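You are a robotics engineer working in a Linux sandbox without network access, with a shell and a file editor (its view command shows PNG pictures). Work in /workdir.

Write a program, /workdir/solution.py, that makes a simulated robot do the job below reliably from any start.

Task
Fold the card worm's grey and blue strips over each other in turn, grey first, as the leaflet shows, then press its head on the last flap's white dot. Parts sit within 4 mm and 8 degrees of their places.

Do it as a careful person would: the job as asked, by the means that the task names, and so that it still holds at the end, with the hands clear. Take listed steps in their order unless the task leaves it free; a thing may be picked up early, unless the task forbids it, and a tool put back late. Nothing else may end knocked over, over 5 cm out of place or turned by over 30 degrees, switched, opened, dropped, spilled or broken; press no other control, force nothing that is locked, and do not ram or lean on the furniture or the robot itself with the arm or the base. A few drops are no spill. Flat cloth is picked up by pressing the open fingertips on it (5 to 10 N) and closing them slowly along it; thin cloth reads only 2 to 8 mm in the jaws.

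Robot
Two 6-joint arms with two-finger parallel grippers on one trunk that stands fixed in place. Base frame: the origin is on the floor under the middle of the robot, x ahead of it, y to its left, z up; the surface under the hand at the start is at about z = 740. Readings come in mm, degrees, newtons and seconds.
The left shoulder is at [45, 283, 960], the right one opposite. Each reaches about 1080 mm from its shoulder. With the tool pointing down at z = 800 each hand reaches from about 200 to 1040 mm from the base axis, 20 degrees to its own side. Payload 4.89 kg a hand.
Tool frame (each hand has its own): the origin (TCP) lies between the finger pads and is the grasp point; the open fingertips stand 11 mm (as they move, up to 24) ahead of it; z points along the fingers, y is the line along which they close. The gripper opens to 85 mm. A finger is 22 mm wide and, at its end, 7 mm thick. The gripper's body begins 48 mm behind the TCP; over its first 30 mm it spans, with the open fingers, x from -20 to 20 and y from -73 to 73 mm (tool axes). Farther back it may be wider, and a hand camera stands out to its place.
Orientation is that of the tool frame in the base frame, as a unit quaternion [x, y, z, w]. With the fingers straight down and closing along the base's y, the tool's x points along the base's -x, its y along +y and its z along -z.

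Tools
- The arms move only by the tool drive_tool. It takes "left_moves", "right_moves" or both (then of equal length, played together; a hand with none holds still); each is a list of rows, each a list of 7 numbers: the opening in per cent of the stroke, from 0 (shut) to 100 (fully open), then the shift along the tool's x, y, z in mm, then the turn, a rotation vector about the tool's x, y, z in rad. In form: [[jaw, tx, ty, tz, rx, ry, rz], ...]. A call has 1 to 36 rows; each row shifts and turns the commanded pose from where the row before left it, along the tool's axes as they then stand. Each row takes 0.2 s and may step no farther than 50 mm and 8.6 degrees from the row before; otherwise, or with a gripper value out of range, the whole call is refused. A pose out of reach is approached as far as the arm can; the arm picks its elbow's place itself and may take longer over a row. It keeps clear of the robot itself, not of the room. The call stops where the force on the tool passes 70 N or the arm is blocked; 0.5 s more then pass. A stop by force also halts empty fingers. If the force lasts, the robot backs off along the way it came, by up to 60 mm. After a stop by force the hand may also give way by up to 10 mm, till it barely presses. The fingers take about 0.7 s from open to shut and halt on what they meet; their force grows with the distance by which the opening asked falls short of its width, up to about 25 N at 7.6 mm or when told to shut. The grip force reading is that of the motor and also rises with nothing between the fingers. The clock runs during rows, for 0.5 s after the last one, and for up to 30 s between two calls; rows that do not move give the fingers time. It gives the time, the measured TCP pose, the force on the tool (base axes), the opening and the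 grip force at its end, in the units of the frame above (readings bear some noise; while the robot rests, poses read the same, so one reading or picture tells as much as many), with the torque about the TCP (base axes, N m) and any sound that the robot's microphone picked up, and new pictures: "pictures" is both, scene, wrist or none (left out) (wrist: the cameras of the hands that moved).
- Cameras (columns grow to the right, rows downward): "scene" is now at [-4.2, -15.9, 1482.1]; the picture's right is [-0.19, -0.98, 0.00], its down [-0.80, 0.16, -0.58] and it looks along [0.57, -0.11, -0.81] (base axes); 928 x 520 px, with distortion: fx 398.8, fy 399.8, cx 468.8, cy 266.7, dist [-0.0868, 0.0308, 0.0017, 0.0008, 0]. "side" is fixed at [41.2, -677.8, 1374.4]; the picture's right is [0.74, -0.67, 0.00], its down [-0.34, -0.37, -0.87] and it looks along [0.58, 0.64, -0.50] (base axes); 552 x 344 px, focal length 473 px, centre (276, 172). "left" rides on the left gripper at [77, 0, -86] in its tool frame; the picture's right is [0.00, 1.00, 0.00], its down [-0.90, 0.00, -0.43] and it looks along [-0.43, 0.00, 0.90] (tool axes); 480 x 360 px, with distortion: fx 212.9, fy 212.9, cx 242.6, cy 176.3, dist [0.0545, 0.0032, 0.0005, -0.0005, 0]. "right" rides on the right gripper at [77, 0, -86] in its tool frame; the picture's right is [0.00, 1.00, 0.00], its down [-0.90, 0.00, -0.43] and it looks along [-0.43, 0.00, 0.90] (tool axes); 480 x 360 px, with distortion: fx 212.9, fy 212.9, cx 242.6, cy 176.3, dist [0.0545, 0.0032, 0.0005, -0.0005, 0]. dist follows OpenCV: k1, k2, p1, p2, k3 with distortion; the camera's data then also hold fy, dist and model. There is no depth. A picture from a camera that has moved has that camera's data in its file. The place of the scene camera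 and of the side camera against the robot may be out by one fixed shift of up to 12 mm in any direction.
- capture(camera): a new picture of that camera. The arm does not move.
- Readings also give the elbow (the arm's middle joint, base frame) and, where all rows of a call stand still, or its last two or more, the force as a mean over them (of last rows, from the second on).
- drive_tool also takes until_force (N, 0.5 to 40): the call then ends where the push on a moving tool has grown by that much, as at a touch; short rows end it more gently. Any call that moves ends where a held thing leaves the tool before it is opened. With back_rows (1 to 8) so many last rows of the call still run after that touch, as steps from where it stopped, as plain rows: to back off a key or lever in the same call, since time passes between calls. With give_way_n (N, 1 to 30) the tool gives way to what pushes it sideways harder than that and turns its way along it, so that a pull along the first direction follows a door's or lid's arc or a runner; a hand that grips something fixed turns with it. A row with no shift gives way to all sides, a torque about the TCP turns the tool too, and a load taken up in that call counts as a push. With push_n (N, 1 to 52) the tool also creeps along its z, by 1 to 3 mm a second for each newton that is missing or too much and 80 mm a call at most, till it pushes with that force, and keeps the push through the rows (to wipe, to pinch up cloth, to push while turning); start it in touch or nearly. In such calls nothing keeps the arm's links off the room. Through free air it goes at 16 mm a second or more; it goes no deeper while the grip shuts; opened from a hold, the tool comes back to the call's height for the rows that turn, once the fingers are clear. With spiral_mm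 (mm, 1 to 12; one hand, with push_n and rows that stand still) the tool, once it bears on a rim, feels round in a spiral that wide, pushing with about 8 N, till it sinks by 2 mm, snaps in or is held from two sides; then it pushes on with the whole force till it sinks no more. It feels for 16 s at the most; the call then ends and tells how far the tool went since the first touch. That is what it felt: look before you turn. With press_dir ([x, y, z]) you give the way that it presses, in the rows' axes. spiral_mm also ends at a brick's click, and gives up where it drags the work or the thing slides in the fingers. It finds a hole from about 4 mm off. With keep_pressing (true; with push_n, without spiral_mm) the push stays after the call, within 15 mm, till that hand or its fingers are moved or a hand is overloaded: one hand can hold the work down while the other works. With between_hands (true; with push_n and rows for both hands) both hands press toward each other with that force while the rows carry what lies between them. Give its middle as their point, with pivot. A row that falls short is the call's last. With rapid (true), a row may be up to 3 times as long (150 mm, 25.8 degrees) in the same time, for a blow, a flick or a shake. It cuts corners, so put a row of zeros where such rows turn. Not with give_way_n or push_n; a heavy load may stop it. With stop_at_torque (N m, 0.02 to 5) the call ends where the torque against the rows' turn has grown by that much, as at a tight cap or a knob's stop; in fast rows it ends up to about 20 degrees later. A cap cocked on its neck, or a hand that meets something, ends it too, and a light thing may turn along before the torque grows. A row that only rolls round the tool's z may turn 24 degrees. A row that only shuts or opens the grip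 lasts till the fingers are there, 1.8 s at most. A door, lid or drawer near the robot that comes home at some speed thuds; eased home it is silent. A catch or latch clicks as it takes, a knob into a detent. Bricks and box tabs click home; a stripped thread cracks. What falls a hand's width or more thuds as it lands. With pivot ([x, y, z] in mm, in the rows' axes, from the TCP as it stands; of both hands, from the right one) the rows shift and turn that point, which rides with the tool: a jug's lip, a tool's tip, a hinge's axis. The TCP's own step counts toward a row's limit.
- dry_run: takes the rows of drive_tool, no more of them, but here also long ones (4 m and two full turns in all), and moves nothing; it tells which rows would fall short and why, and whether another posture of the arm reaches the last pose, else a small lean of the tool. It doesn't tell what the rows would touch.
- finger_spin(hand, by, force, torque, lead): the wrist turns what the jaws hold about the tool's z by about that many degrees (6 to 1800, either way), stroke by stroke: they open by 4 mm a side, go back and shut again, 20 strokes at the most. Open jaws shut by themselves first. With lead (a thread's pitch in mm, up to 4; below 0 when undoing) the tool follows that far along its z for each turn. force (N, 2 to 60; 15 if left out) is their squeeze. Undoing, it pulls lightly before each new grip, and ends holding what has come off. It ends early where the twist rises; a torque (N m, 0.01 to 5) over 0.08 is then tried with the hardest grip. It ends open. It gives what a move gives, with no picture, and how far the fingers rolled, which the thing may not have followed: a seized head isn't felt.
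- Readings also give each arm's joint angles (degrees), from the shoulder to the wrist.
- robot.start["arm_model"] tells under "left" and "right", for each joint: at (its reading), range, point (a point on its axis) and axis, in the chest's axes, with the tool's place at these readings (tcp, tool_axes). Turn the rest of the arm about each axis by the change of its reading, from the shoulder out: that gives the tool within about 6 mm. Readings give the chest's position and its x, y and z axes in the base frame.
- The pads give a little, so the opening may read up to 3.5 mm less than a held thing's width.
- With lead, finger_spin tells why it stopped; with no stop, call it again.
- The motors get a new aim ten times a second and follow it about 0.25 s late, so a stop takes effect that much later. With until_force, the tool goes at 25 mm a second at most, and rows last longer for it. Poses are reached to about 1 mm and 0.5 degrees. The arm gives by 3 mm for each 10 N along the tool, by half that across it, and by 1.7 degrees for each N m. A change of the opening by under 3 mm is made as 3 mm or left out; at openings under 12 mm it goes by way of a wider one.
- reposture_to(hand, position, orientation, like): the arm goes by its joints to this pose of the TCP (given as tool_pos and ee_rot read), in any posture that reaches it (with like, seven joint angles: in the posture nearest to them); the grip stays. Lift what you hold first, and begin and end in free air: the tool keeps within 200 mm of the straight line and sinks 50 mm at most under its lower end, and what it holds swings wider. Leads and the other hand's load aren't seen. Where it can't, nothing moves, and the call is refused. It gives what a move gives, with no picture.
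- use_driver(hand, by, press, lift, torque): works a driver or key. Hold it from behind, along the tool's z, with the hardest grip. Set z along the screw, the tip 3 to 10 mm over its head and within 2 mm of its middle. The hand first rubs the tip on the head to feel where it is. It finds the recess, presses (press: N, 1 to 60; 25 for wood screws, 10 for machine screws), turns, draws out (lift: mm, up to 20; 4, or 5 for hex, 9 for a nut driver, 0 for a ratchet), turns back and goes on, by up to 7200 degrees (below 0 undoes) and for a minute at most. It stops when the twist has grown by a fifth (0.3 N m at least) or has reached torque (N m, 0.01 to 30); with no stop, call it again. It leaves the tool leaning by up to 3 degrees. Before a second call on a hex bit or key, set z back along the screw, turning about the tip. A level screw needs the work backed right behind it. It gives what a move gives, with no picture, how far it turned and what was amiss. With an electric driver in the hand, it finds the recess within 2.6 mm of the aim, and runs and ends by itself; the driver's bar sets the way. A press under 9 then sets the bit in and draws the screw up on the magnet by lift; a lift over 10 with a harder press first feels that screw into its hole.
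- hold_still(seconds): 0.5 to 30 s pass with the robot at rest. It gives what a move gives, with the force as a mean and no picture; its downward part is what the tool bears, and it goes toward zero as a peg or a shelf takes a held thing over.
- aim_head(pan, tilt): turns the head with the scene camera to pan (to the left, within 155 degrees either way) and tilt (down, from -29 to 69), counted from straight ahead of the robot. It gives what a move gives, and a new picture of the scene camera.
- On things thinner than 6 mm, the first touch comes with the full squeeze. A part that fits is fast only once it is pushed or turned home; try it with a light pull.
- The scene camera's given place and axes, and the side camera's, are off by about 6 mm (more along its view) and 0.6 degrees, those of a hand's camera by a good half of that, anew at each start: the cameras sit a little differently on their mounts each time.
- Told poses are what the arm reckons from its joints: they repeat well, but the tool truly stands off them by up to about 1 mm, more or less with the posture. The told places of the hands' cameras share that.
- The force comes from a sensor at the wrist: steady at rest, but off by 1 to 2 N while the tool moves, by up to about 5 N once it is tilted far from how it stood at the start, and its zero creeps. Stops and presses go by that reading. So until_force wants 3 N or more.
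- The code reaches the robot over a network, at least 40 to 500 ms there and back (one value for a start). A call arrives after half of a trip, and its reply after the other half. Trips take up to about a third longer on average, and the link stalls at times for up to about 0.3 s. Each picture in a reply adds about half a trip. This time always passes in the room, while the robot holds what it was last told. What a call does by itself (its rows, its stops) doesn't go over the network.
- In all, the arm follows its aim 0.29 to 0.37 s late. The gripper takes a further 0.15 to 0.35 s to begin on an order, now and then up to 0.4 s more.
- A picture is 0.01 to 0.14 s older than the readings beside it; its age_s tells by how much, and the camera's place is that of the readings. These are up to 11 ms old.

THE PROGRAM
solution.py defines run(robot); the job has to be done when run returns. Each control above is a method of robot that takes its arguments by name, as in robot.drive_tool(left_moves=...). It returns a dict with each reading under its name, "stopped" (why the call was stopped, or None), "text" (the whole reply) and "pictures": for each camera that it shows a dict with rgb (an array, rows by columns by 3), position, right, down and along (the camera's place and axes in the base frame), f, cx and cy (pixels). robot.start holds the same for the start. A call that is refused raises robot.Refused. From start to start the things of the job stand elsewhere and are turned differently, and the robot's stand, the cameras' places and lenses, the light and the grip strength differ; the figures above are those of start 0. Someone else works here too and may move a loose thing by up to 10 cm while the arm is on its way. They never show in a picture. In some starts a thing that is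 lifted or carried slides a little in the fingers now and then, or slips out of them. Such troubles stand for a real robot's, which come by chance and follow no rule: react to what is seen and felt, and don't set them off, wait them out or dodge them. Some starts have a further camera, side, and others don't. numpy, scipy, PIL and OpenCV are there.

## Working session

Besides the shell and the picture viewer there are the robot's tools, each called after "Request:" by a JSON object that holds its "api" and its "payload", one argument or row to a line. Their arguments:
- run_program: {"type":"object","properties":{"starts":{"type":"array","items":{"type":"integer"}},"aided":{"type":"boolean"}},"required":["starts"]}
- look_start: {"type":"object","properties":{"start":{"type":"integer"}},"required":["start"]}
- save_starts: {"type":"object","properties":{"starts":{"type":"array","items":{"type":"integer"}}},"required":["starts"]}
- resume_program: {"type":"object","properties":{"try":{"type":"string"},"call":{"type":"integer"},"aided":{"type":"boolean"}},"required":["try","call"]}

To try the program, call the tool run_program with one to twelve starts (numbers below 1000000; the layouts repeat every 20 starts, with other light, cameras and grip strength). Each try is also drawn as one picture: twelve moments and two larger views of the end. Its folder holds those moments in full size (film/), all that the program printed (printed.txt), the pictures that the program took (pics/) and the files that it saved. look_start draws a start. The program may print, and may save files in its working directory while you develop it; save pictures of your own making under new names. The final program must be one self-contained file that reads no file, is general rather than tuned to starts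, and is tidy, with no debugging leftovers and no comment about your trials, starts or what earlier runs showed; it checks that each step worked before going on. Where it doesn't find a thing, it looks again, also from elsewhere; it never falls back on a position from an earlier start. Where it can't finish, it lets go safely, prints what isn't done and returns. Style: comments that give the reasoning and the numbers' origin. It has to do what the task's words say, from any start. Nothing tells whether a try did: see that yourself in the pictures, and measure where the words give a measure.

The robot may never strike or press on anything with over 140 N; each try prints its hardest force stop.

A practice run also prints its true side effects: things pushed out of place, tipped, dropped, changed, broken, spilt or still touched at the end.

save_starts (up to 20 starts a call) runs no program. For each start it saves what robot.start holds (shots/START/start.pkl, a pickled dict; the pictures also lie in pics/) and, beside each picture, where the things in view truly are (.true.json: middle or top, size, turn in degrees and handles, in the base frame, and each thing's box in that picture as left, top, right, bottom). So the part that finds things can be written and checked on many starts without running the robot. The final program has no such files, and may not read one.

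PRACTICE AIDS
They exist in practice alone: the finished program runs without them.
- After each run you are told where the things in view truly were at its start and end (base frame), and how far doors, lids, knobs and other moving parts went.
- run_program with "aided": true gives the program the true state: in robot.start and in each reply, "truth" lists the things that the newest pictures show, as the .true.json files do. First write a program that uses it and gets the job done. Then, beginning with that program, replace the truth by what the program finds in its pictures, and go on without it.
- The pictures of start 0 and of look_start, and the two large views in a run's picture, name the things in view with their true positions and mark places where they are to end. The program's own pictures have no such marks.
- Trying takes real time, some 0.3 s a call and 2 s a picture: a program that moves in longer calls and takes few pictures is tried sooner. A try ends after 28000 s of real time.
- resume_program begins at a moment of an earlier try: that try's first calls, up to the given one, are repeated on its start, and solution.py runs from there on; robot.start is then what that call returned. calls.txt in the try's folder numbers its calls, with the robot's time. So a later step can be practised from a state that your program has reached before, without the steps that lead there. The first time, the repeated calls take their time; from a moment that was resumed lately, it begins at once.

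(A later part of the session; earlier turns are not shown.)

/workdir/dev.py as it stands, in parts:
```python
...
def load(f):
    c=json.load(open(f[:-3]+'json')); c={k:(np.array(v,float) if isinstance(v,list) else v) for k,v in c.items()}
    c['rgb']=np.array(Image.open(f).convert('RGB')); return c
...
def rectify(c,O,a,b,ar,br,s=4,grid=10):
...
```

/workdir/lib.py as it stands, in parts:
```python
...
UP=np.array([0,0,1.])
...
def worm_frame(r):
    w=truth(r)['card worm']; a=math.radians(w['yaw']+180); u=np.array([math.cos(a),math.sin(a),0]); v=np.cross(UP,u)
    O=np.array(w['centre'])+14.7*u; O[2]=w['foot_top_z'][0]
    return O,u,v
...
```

```bash
cd /workdir && ls && cat lib.py && cat rig.py
```

```text
c1.py
crop.py
dev.py
e1.py
e2.py
e3.py
e3_ok.py
e4.py
e5.py
e6.py
k1.py
k2.py
lib.py
mk.sh
pics
rig.py
runs
sheet.py
shots
solution.py
start0
import numpy as np, cv2, math
from scipy.spatial.transform import Rotation as Rot

VERB=False
def unit(v):
    v=np.asarray(v,float); return v/np.linalg.norm(v)
def frame(z,y):
    z=unit(z); y=np.asarray(y,float); y=unit(y-z*(y@z)); return np.column_stack([np.cross(y,z),y,z])
def rot(axis,deg):
    return Rot.from_rotvec(unit(axis)*math.radians(deg)).as_matrix()
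def pose(r,h):
    return np.array(r[h+'_tool_pos'],float), Rot.from_quat(r[h+'_ee_rot']).as_matrix()
def interp(a,b,mm=40,deg=8):
    rv=Rot.from_matrix(a[1].T@b[1]).as_rotvec()
    n=max(1,math.ceil(np.linalg.norm(b[0]-a[0])/mm),math.ceil(math.degrees(np.linalg.norm(rv))/deg))
    return [(a[0]+(b[0]-a[0])*k/n, a[1]@Rot.from_rotvec(rv*k/n).as_matrix()) for k in range(1,n+1)]
def rows(a,path,jaw):
    out=[]
    for b in path:
        out.append([float(jaw)]+[float(x) for x in a[1].T@(b[0]-a[0])]+[float(x) for x in Rot.from_matrix(a[1].T@b[1]).as_rotvec()]); a=b
    return out
class Bot:
    def __init__(s,robot):
        s.robot=robot; s.r=robot.start; s.jaw={h:min(100,s.r[h+'_grip_width']/0.85) for h in('left','right')}
    def pose(s,h): return pose(s.r,h)
    def follow(s,h,path,jaw=None,pictures=None,**kw):
        if jaw is not None: s.jaw[h]=jaw
        rr=rows(s.pose(h),path,s.jaw[h])
        for i in range(0,len(rr),36):
            k=dict(kw)
            if pictures and i+36>=len(rr): k['pictures']=pictures
            s.r=s.robot.drive_tool(**{h+'_moves':rr[i:i+36]},**k)
            if s.r['stopped']: ('asked' in s.r['stopped']) or print('STOP',s.r['stopped'][:150]); break
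        return s.r
    def move(s,h,p,R=None,mm=40,deg=8,**kw):
        a=s.pose(h); R=a[1] if R is None else R
        r=s.follow(h,interp(a,(np.array(p,float),R),mm,deg),**kw)
        b=s.pose(h)
        if VERB: print(h,'t',r['t'],'err',np.round(b[0]-p,1),round(math.degrees(np.linalg.norm(Rot.from_matrix(b[1].T@R).as_rotvec())),1),'F',r[h+'_ft_force'],'w',r[h+'_grip_width'],'q',r[h+'_joint angles'])
        return r
CAM_P=np.array([77,0,-86.]); CAM_R=np.column_stack([[0,1,0],[-0.902,0,-0.4318],[-0.4318,0,0.902]])
def look_pose(target,direction,dist,right):
    a=unit(direction); r=np.array(right,float); r=unit(r-a*(r@a)); C=np.column_stack([r,np.cross(a,r),a])
    R=Rot.from_matrix(C@CAM_R.T).as_matrix(); c=np.array(target,float)-a*dist
    return c-R@CAM_P,R
UP=np.array([0,0,1.])
def truth(r): return {t['name']:t for t in r.get('truth',[])}
def worm_frame(r):
    w=truth(r)['card worm']; a=math.radians(w['yaw']+180); u=np.array([math.cos(a),math.sin(a),0]); v=np.cross(UP,u)
    O=np.array(w['centre'])+14.7*u; O[2]=w['foot_top_z'][0]
    return O,u,v
FL=['first grey','first blue','second grey','second blue','third grey','third blue','last grey']
def state(r):
    t=truth(r); w=t.get('card worm',{})
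    return 'worm %s %s %s | '%(w.get('centre'),w.get('yaw'),w.get('tilt'))+' '.join('%s'%t.get('card worm %s flap'%n,{}).get('now') for n in FL)
def tcp(tip,R): return tip-24*R[:,2]
def lean(az,el,xup=True):
    """hand comes from horizontal direction az (vector from tip to wrist), elevation el; tool y in the vertical plane or level"""
    az=unit(az); z=-(az*math.cos(math.radians(el))+UP*math.sin(math.radians(el)))
    side=np.cross(UP,az)
    return z,side
def hand(az,el,roll=0):
    """az: tip->wrist horizontal; roll 0: camera on top, 180: beneath"""
    z,s=lean(az,el); R=frame(z,s)
    if R[2,0]<0: R=frame(z,-s)
    return R@rot([0,0,1],roll)
class Kin:
    def __init__(s,start,h):
        m=start['arm_model'][h]; c=np.array(start['chest position']); A=np.array(start['chest axes']).T
        k=[0,1,3,4,5,6]
        s.at=np.array(m['at'])[k]; s.lim=np.array(m['range'])[k]; s.pt=np.array(m['point'])[k]@A.T+c; s.ax=np.array(m['axis'])[k]@A.T
        s.p0=A@m['tcp']+c; s.R0=A@np.array(m['tool_axes']).T
    def fk(s,q):
        R=np.eye(3); t=np.zeros(3); P=[]; W=[]
        for i in range(6):
            P.append(R@s.pt[i]+t); W.append(R@s.ax[i])
            Q=rot(W[-1],q[i]-s.at[i]); R=Q@R; t=Q@(t-P[-1])+P[-1]
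        return R@s.p0+t,R@s.R0,np.array(P),np.array(W)
    def ik(s,q,p,R):
        q=np.array(q,float)
        for _ in range(30):
            p1,R1,P,W=s.fk(q); e=np.r_[p-p1,200*Rot.from_matrix(R@R1.T).as_rotvec()]
            if np.abs(e).max()<0.05: return q
            J=np.vstack([np.cross(W,p1-P).T,200*W.T]); dq=np.linalg.solve(J.T@J+25*np.eye(6),J.T@e)
            q+=np.degrees(dq)*min(1,0.3/np.abs(dq).max())
        return None
def az(a): return np.array([math.cos(math.radians(a)),math.sin(math.radians(a)),0.])
def down(y): return frame([0,0,-1],y)
class Arm:
    def __init__(s,b,h): s.b=b; s.h=h; s.cmd=b.pose(h); s.jaw=100
    def drive(s,path,jaw=None,**kw):
        if jaw is not None: s.jaw=jaw
        rr=rows(s.cmd,path,s.jaw)
        for i in range(0,len(rr),36):
            r=s.b.r=s.b.robot.drive_tool(**{s.h+'_moves':rr[i:i+36]},**kw)
            if r['stopped']:
                if 'asked' not in r['stopped']: print('STOP',s.h,r['stopped'][:150])
                s.cmd=s.b.pose(s.h); return r
        s.cmd=path[-1]; s.check(); return r
    def check(s):
        r=s.b.r; e=np.linalg.norm(s.b.pose(s.h)[0]-s.cmd[0]); short=[l for l in r['text'].split('\n') if 'short' in l]
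        if e>2.5 or short: print('off',s.h,round(e,1),r[s.h+'_joint angles'],r[s.h+'_ft_force'],short)
        if short: s.sync()
    def path(s,pts,mm=40):
        path=[]; a=s.cmd
        for p in pts:
            bb=(np.array(p[0],float),p[1]) if isinstance(p,tuple) else (np.array(p,float),a[1])
            path+=interp(a,bb,mm); a=bb
        return path
    def go(s,*pts,mm=40,**kw): return s.drive(s.path(pts,mm),**kw)
    def grip(s,jaw): return s.drive([s.cmd],jaw=jaw)
    def sync(s): s.cmd=s.b.pose(s.h)
    def touch(s,depth,F=4): return s.go(s.cmd[0]-UP*depth,mm=2,until_force=F)
    def press(s,F,n=8,keep=True):
        r=s.b.r=s.b.robot.drive_tool(**{s.h+'_moves':[[s.jaw,0,0,0,0,0,0]]*n},push_n=F,press_dir=list(s.cmd[1].T@-UP),keep_pressing=keep); return r
    def lift(s,vec):
        s.b.r=s.b.robot.drive_tool(**{s.h+'_moves':rows(s.cmd,interp(s.cmd,(s.cmd[0]+vec,s.cmd[1]),8),s.jaw)+[[s.jaw,0,0,0,0,0,0]]}); s.sync()
def both(b,paths):
    n=max(len(p) for p in paths.values()); rr={}
    for a,p in paths.items():
        p=p+[p[-1]]*(n-len(p)); rr[a]=rows(a.cmd,p,a.jaw); a.cmd=p[-1]
    for i in range(0,n,36):
        b.r=b.robot.drive_tool(**{a.h+'_moves':r[i:i+36] for a,r in rr.items()})
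        if b.r['stopped']: print('STOP both',b.r['stopped'][:150])
    for a in paths: a.check()
```

```bash
cd /workdir && cat e3_ok.py && cat e6.py && cat dev.py sheet.py crop.py mk.sh && ls runs && ls runs/021_start0 runs/021_start0/pics
```

```text
K0,K1=2,7
EL=44
def side(a,h,el=EL): return hand(a,el,90 if h=='left' else -90)
def standby(O,a,h): R=side(a,h,60); return (tcp(O+a*60+UP*110,R),R)
def fold(b,arms,O,u,k,see,PX=19,PS=0,PF=28):
    d=rot(UP,90*k)@u; s=np.cross(UP,d)
    F,Hd=(arms['left'],arms['right']) if s[1]>0 else (arms['right'],arms['left'])
    R=side(s,F.h); Rh=side(-s,Hd.h)
    def P(x,y,z): return O+d*x+s*y+UP*z
    hz=25.5+2*k   # hinge height
    Hd.jaw=0; F.jaw=0
    both(b,{F:F.path([standby(O,s,F.h)]),Hd:Hd.path([standby(O,-s,Hd.h)])})
    RA=side(rot(UP,20)@s,F.h,33) if k==2 else R
    def op(p,R=RA): return (p+42.5*R[:,1]*np.sign(R[2,1])-11*R[:,2],R)   # p: inner corner of lower finger's tip
    def tipz(a): return (b.pose(a.h)[0]+24*b.pose(a.h)[1][:,2])[2]-O[2]-5.0
    dA=88 if k==2 else 68
    zA=(8,8,9.3,10,10,10,19)[k]
    Hd.go((tcp(P(-10,-20,hz+45),Rh),Rh),tcp(P(-10,-10,hz+16),Rh),mm=25)
    Hd.touch(20); zt=tipz(Hd); Hd.press(14); see('held %.1f %.1f'%(zt,tipz(Hd)))
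    F.go((tcp(P(dA,45,zA+90),RA),RA)); F.grip(100)
    F.go(op(P(dA,30,zA+30)),op(P(dA,30,zA)),mm=25)
    F.go(op(P(dA,10,zA)),mm=10); see('in')
    F.go(op(P(dA,10,zA+20)),op(P(60,10,hz+18),R),op(P(50,10,hz+26),R),mm=6); see('A')
    b.robot.hold_still(seconds=5)
    F.go(op(P(75,10,hz+5),R),op(P(75,38,hz+5),R),op(P(55,38,hz+45),R),mm=15); see('A free')
    x1,z1=(80,19) if k%4==2 else (70,hz-17)
    F.grip(0)
    F.go(tcp(P(x1,42,z1+40),R),tcp(P(x1,42,z1),R),tcp(P(x1,12,z1),R),mm=15); see('B in')
    def arc(a): r=np.interp(a,[0,90,150],[40,34,24]); return (tcp(P(22.5+r*math.cos(math.radians(a)),12,hz+r*math.sin(math.radians(a))),R),R)
    F.drive(F.path([arc(10)],8)+[arc(a) for a in range(18,99,8)]); see('B')
    Hd.lift(UP*8); 
    lat=(32,34,32,40)[k%4]
    Hd.go(tcp(P(-5,-lat,hz+12),Rh),tcp(P(0,-lat,21),Rh),mm=15); see('let go')
    Hd.touch(12); zl=tipz(Hd); Hd.press(14)
    F.drive([arc(a) for a in range(106,151,8)]); see('C')
    def tilted(p,deg):
        Q=rot(s,deg)@R   # the end towards the strip's root sinks
        return (tcp(p+rot(s,deg)@(-4.9*s+5.0*UP),Q),Q)
    F.go(tilted(P(23,14,hz+8),3),mm=8)
    F.touch(14); zf=tipz(F); c=b.pose(F.h)[0]-tilted(O,3)[0]+O
    F.sync(); path=[tilted(c,a) for a in (3,3,3,3,3,3,3,3,2.5,2,1.5,1,.5,0,-.5,-1,-1)]
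    r=b.r=b.robot.drive_tool(**{F.h+'_moves':rows(F.cmd,path,0)},push_n=28,press_dir=list(F.cmd[1].T@-UP)); F.cmd=path[-1]
    see('press %.1f %.1f %.1f %s'%(zl,zf,tipz(F),r[F.h+'_ft_force']))
    F.lift(UP*25); see('up')
    F.go(tcp(P(30,45,hz+35),R))
    Hd.lift(UP*15-s*8); both(b,{F:F.path([standby(O,s,F.h)]),Hd:Hd.path([standby(O,-s,Hd.h)])})
def relocate(robot,b,arms,see):
    L,Rt=arms['left'],arms['right']
    O,u,v=worm_frame(robot.start); T=truth(robot.start)
    D=down([0,1,0])
    both(b,{L:L.path([([400,300,1000],D)]),Rt:Rt.path([([400,-330,1000],D)])})
    hp=np.array(T['worm head']['centre']); hp[2]=749+26
    W=np.array([T['concertina leaflet']['centre'][0]-96.5-175,0,749])
    Rt.go(hp+UP*100,hp,jaw=75); Rt.grip(0); print('head w',b.r['right_grip_width'])
    pk=np.array([W[0],-215,hp[2]]); Rt.go(hp+UP*60,pk+UP*60,pk+UP*0.5,mm=25); Rt.grip(75); Rt.go(pk+UP*80,jaw=100)
    G=down(-v)
    g=O-42*u+UP*19
    Rt.go((g+UP*80,G),g+UP*20); Rt.go(g,mm=10); Rt.grip(0); print('leaf w',b.r['right_grip_width'])
    u2=az(135); v2=np.cross(UP,u2); g2=W-42*u2+UP*19
    Rt.go(g+UP*4,(g2+UP*4,down(-v2)),g2,mm=10); Rt.grip(100); Rt.go(g2+UP*100); Rt.go(([400,-250,950],D))
def run(robot):
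    b=Bot(robot); arms={h:Arm(b,h) for h in('left','right')}
    def see(tag):
        r=robot.capture(camera='scene'); print('#',tag,state(r)[5:].replace('.0,',',').replace('-0.0','0')); return r
    if K0==0: relocate(robot,b,arms,see)
    r=see('moved')
    for k in range(K0,K1):
        O,u,v=worm_frame(r); print('FOLD',k+1)
        fold(b,arms,O,u,k,see); r=see('end')
    flaps(r); head(robot,b,arms,see)
def flaps(r):
    O,u,v=worm_frame(r); T=truth(r); M=np.array([u,v,UP])
    for n in FL:
        t=T.get('card worm %s flap'%n)
        if t: print('   ',n,np.round(M@(t['centre']-O)),'pivot',np.round(M@(t['pivot']-O)),t['now'])
def head(robot,b,arms,see):
    L,Rt=arms['left'],arms['right']
    both(b,{L:L.path([([400,300,1000],down([0,1,0]))]),Rt:Rt.path([([400,-250,950],down([0,1,0]))])})
    r=see('head'); O,u,v=worm_frame(r); h=truth(r)['worm head']; print(h); hp=np.array(h['centre']); hp[2]=749+26
    G=down([0,1,0])
    Rt.go((hp+UP*80,G),hp,jaw=75); Rt.grip(0); print('head w',b.r['right_grip_width']); h=truth(see('gripped'))['worm head']; print(h)
    want=truth(r)['card worm']['yaw']+TURN
    G2=rot(UP,(want-h['yaw']+180)%360-180)@G
    Rt.go(hp+UP*70,(O+UP*96,G2),O+UP*78,mm=25); Rt.touch(20,3); print(b.r['text']); see('touch')
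    r=Rt.press(15,10,False); print(r['text']); print(truth(see('pressed'))['worm head'])
    Rt.grip(80); Rt.lift(UP*60); Rt.go(([400,-250,950],down([0,1,0])))
    r=see('done'); flaps(r); print(truth(r)['worm head'])
TURN=180
import pickle
def upright(phi): return frame([0,0,-1],az(phi-90))
def run(robot):
    b=Bot(robot); L,Rt=Arm(b,'left'),Arm(b,'right'); log=[]
    def see(tag,cam):
        robot.hold_still(seconds=0.5); r=robot.capture(camera=cam); log.append((tag,cam,r['pictures'][cam],r.get('truth'),{k:v for k,v in r.items() if k.startswith('right_')})); return r
    O,u,v=worm_frame(robot.start); h=truth(robot.start)['worm head']
    both(b,{L:L.path([([400,300,1000],upright(180))]),Rt:Rt.path([([400,-330,1000],upright(180))])})
    robot.aim_head(pan=0,tilt=60); see('scene','scene')
    cur=[180]
    def turn(p,phi):
        n=int(max(abs(phi-cur[0])/8,np.linalg.norm(p-Rt.cmd[0])/40))+1; a=Rt.cmd[0]
        Rt.drive([(a+(p-a)*i/n,upright(cur[0]+(phi-cur[0])*i/n)) for i in range(1,n+1)]); cur[0]=phi
    turn(np.array([O[0],O[1],950]),180)
    for phi,z,off in ((90,110,30),(180,70,30),(270,110,30),(340,70,30)):
        turn(O+UP*z-az(phi)*off,phi); see('worm','right'); print(phi,b.r['right_joint angles'])
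    see('scene','scene')
    hp=np.array(h['centre']); hp[2]=749+26; face=(h['yaw']-90)%360
    for phi in (340,250,160,90):
        turn(hp+UP*70-az(phi)*20,phi); see('head','right')
    phi=face if 80<=face<=350 else (face+180)%360
    turn(hp+UP*70,phi); Rt.go(hp,mm=15); see('around','right'); Rt.grip(0); Rt.go(hp+UP*4); see('held','right')
    Rt.go(hp); Rt.grip(100); Rt.go(hp+UP*80)
    pickle.dump(log,open('log.pkl','wb'))
import json,numpy as np,cv2,math
from PIL import Image,ImageDraw
def load(f):
    c=json.load(open(f[:-3]+'json')); c={k:(np.array(v,float) if isinstance(v,list) else v) for k,v in c.items()}
    c['rgb']=np.array(Image.open(f).convert('RGB')); return c
def project(c,P):
    d=np.asarray(P,float)-c['position']; z=d@c['along']; x=d@c['right']/z; y=d@c['down']/z
    k=c.get('dist',np.zeros(5)); r2=x*x+y*y; s=1+k[0]*r2+k[1]*r2*r2
    xd=x*s+2*k[2]*x*y+k[3]*(r2+2*x*x); yd=y*s+k[2]*(r2+2*y*y)+2*k[3]*x*y
    return np.stack([c['cx']+c['f']*xd,c['cy']+c.get('fy',c['f'])*yd],-1)
def rectify(c,O,a,b,ar,br,s=4,grid=10):
    A,B=np.meshgrid(np.arange(ar[0],ar[1],1/s),np.arange(br[1],br[0],-1/s))
    P=np.array(O)+A[...,None]*a+B[...,None]*b; m=project(c,P).astype('f4')
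    im=cv2.remap(c['rgb'],m[...,0],m[...,1],cv2.INTER_CUBIC)
    if grid:
        for x in range(int(math.ceil(ar[0]/grid))*grid,ar[1],grid):
            for y in range(int(math.ceil(br[0]/grid))*grid,br[1],grid):
                cv2.circle(im,(int((x-ar[0])*s),int((br[1]-y)*s)),2 if x%50==0 and y%50==0 else 1,(255,255,0) if x and y else (255,0,0),-1)
    return im
import sys,glob
from PIL import Image,ImageDraw
def sheet(files,out,cols=3,scale=1.0):
    ims=[Image.open(f).convert('RGB') for f in files]
    w=int(max(i.width for i in ims)*scale);h=int(max(i.height for i in ims)*scale)
    W=Image.new('RGB',(w*min(cols,len(ims)),h*((len(ims)+cols-1)//cols)))
    for k,(f,i) in enumerate(zip(files,ims)):
        i=i.resize((int(i.width*scale),int(i.height*scale)),Image.LANCZOS); ImageDraw.Draw(i).text((4,4),f.split('/')[-1],fill=(255,255,0)); W.paste(i,(w*(k%cols),h*(k//cols)))
    W.save(out)
if __name__=='__main__':
    sheet(sys.argv[4:],sys.argv[1],int(sys.argv[2]),float(sys.argv[3]))
import sys,json,numpy as np,cv2
from PIL import Image,ImageDraw
def proj(c,P):
    d=np.array(P,float)-c['position']; x=d@c['right']/(d@c['along']); y=d@c['down']/(d@c['along'])
    k=c.get('dist',[0]*5); r2=x*x+y*y; s=1+k[0]*r2+k[1]*r2*r2
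    return c['cx']+c['f']*x*s, c['cy']+c.get('fy',c['f'])*y*s, d@c['along']
out,cols,size,half=sys.argv[1],int(sys.argv[2]),int(sys.argv[3]),float(sys.argv[4]); P=[float(x) for x in sys.argv[5].split(',')]; fs=sys.argv[6:]
W=Image.new('RGB',(size*min(cols,len(fs)),size*((len(fs)+cols-1)//cols)))
for k,f in enumerate(fs):
    c=json.load(open(f[:-3]+'json')); x,y,z=proj(c,P); h=half*c['f']/z
    i=Image.open(f).convert('RGB').crop((int(x-h),int(y-h),int(x+h),int(y+h))).resize((size,size),Image.LANCZOS)
    ImageDraw.Draw(i).text((4,4),f.split('/')[-1],fill=(255,255,0)); W.paste(i,(size*(k%cols),size*(k//cols)))
W.save(out)
#!/bin/bash
cat lib.py rig.py "$1" > solution.py
002_start0
003_start0
004_start0
005_start9
006_start9
007_start9
008_start9
009_start9
010_start9
011_start9
012_start9
013_start9
014_start9
015_start9
016_start9
017_start9
018_start9
019_start9
020_start9
021_start0
021_start1
021_start12
021_start5
021_start6
021_start8
runs/021_start0:
calls.txt
film
film.png
log.pkl
pics
printed.txt
solution.py

runs/021_start0/pics:
000_left.json
000_left.png
000_right.json
000_right.png
000_scene.json
000_scene.png
000_side.json
000_side.png
002_scene.json
002_scene.png
004_scene.json
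004_scene.png
009_right.json
009_right.png
013_right.json
013_right.png
016_right.json
016_right.png
020_right.json
020_right.png
022_scene.json
022_scene.png
025_right.json
025_right.png
029_right.json
029_right.png
033_right.json
033_right.png
036_right.json
036_right.png
041_right.json
041_right.png
046_right.json
046_right.png
```

```bash
cd /workdir && python sheet.py pics/s.png 4 0.9 runs/021_start0/pics/0{09,13,16,20,25,29,33,36,41,46}_right.png && ls shots/0 shots/0/pics && cat runs/021_start0/pics/009_right.json && python -c "
import pickle
L=pickle.load(open('runs/021_start0/log.pkl','rb'))
for t in L[1][3]: print(t)
print(L[1][4])
"
```

```text
shots/0:
pics
start.pkl

shots/0/pics:
000_left.json
000_left.png
000_left.true.json
000_right.json
000_right.png
000_right.true.json
000_scene.json
000_scene.png
000_scene.true.json
000_side.json
000_side.png
000_side.true.json
{"position": [553.9, 21.9, 946.0], "right": [1.0, -0.0015, -0.001], "down": [-0.0009, -0.9037, 0.4281], "along": [-0.0015, -0.4281, -0.9037], "f": 212.9, "cx": 242.6, "cy": 176.3, "fy": 212.9, "dist": [0.0545, 0.0032, 0.0005, -0.0005, 0], "model": "radial", "age_s": 0.035}{'name': 'card worm', 'centre': [552.0, -39.0, 762.0], 'size': [137.0, 92.0, 26.0], 'yaw': -100.0, 'tilt': 0, 'foot_top_z': [749.0, 774.0]}
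{'name': 'worm head', 'centre': [450.0, -123.0, 772.0], 'size': [42.0, 42.0, 46.0], 'yaw': -58.0, 'tilt': 0, 'foot_top_z': [749.0, 795.0]}
{'name': 'card worm first blue flap', 'centre': [510.0, -17.0, 773.0], 'moves': 'turns', 'axis': [0.17, 0.99, 0.0], 'pivot': [532.0, -21.0, 776.0], 'now': -0.6, 'shut_open': [180.0, 0.0]}
{'name': 'card worm first grey flap', 'centre': [562.0, 20.0, 773.0], 'moves': 'turns', 'axis': [0.99, -0.17, 0.0], 'pivot': [558.0, -2.0, 775.0], 'now': -2.2, 'shut_open': [180.0, 0.0]}
{'name': 'concertina project board', 'centre': [585.0, -38.0, 744.0], 'size': [440.0, 530.0, 9.0], 'yaw': -91.0, 'tilt': 0, 'foot_top_z': [740.0, 749.0]}
{'name': 'card worm second blue flap', 'centre': [466.0, -9.0, 773.0], 'moves': 'turns', 'axis': [0.17, 0.99, 0.0], 'pivot': [488.0, -13.0, 771.0], 'now': -0.0, 'shut_open': [-180.0, 0.0]}
{'name': 'card worm second grey flap', 'centre': [570.0, 64.0, 771.0], 'moves': 'turns', 'axis': [0.99, -0.17, 0.0], 'pivot': [566.0, 42.0, 770.0], 'now': -0.7, 'shut_open': [-180.0, 0.0]}
{'name': 'card worm third blue flap', 'centre': [409.0, 1.0, 772.0], 'handles': [[384.0, 12.0, 772.0]], 'moves': 'turns', 'axis': [0.17, 0.99, 0.0], 'pivot': [444.0, -5.0, 775.0], 'now': -0.0, 'shut_open': [180.0, 0.0]}
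{'name': 'concertina leaflet', 'centre': [744.0, -40.0, 882.0], 'size': [420.0, 193.0, 265.0], 'yaw': -91.0, 'tilt': 0, 'foot_top_z': [749.0, 1014.0]}
{'name': 'card worm third grey flap', 'centre': [578.0, 108.0, 769.0], 'moves': 'turns', 'axis': [0.99, -0.17, 0.0], 'pivot': [574.0, 86.0, 772.0], 'now': -0.0, 'shut_open': [180.0, 0.0]}
{'name': 'card worm last grey flap', 'centre': [587.0, 162.0, 766.0], 'handles': [[584.0, 187.0, 764.0]], 'moves': 'turns', 'axis': [0.99, -0.17, 0.0], 'pivot': [581.0, 130.0, 765.0], 'now': -0.0, 'shut_open': [-180.0, 0.0]}
{'name': 'blue tape gun', 'centre': [664.0, 327.0, 769.0], 'size': [307.0, 125.0, 58.0], 'yaw': 5.0, 'tilt': 0, 'foot_top_z': [740.0, 798.0], 'handles': [[572.0, 302.0, 769.0]]}
{'name': 'brown carton right bottom flap', 'centre': [550.0, 535.0, 745.0], 'handles': [[515.0, 562.0, 744.0]], 'moves': 'turns', 'axis': [0.0, 1.0, -0.03], 'pivot': [593.0, 535.0, 745.0], 'now': -0.0, 'shut_open': [90.0, 0.0]}
{'name': 'brown carton back bottom flap', 'centre': [546.0, 570.0, 752.0], 'handles': [[511.0, 531.0, 752.0]], 'moves': 'turns', 'axis': [0.0, -1.0, 0.0], 'pivot': [589.0, 570.0, 752.0], 'now': 0.0, 'shut_open': [90.0, 0.0]}
{'name': 'brown carton right wall', 'centre': [640.0, 535.0, 745.0], 'moves': 'turns', 'axis': [-1.0, 0.0, 0.0], 'pivot': [640.0, 620.0, 743.0], 'now': 2.0, 'shut_open': [90.0, 0.0]}
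{'name': 'brown carton back wall', 'centre': [640.0, 570.0, 752.0], 'moves': 'turns', 'axis': [-1.0, 0.0, 0.0], 'pivot': [640.0, 450.0, 750.0], 'now': 178.0, 'shut_open': [90.0, 0.0]}
{}
```

View /workdir/pics/s.png

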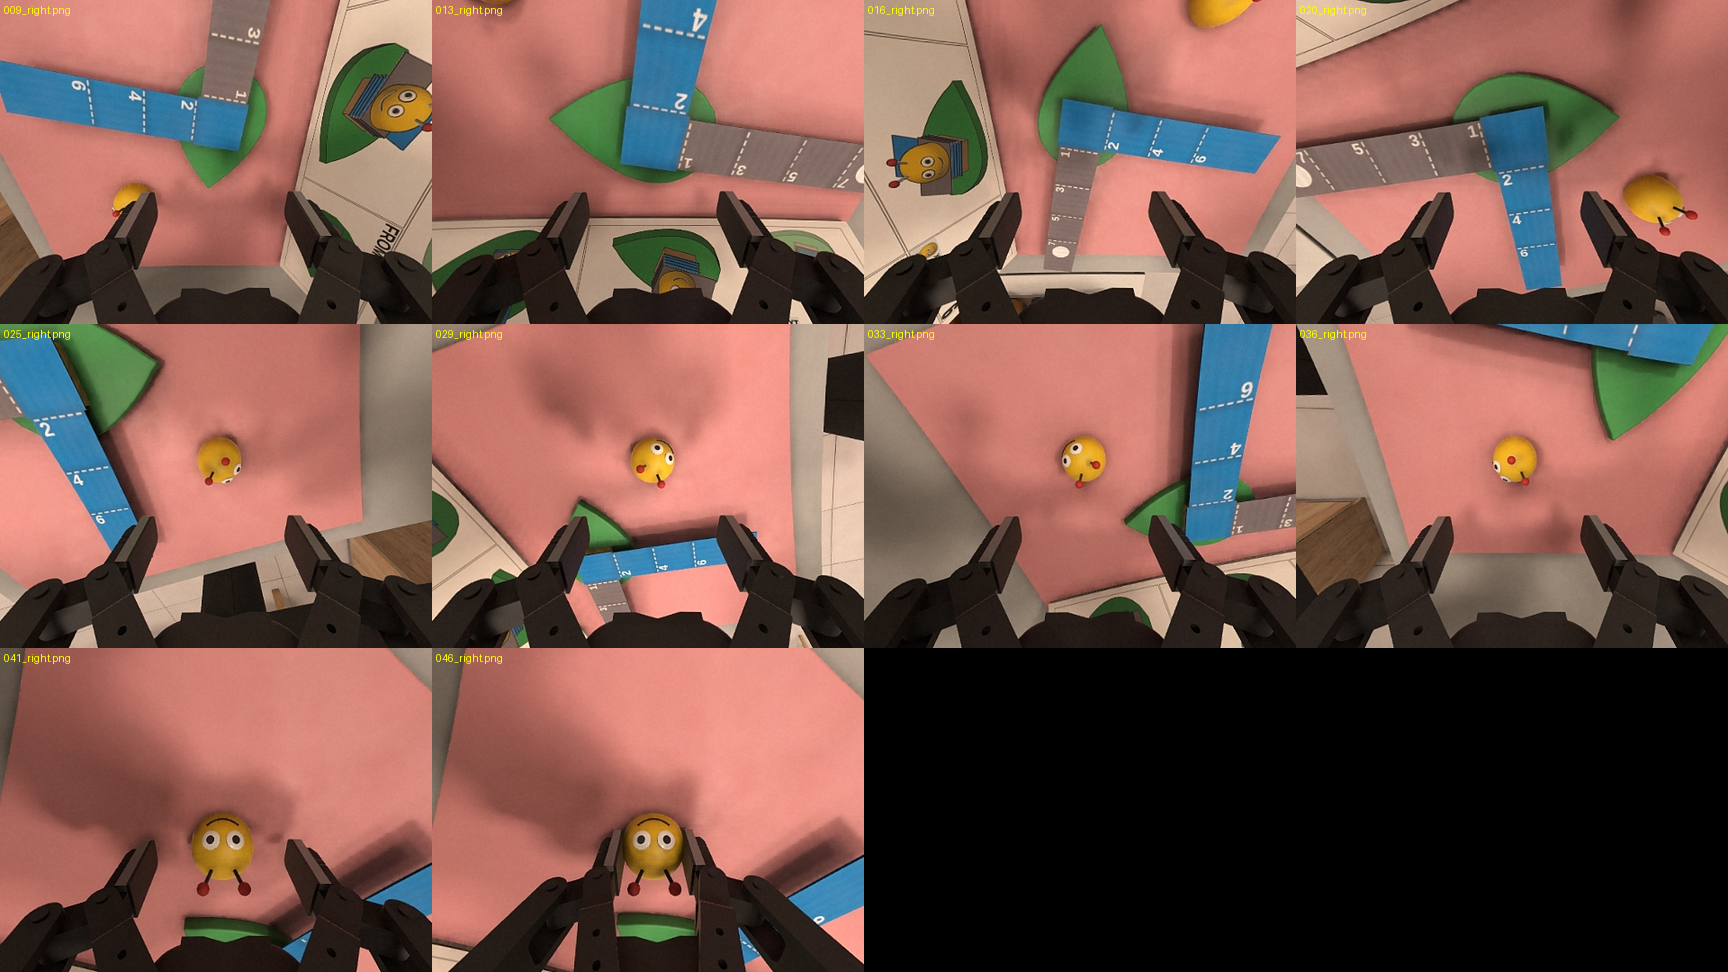

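View /workdir/runs/021_start0/pics/004_scene.png

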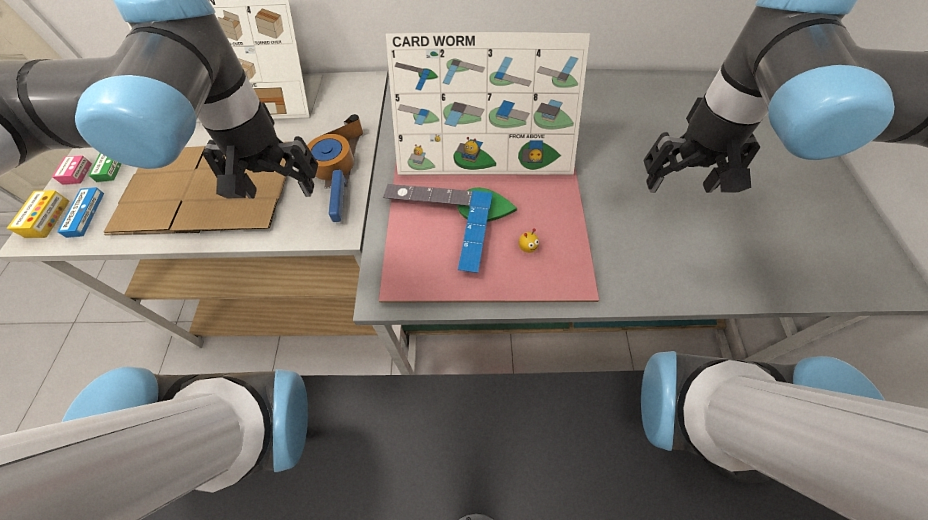

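```bash
cd /workdir && cat > m1.py <<'E'
import pickle,numpy as np,cv2,math
from lib import *
from dev import *
ims=[]
for st in (0,1):
    L=pickle.load(open(f'runs/021_start{st}/log.pkl','rb'))
    for tag,cam,c,T,rd in L:
        if tag!='worm': continue
        O,u,v=worm_frame({'truth':T})
        c={k:(np.array(x,float) if isinstance(x,list) else x) for k,x in c.items()}
        ims.append(rectify(c,O+UP*12,u,v,(-95,65),(-60,60),s=3))
W=np.vstack([np.hstack(ims[i:i+4]) for i in (0,4)])
cv2.imwrite('pics/s.png',W[...,::-1])
E
python m1.py
```

```text
(no output)
```

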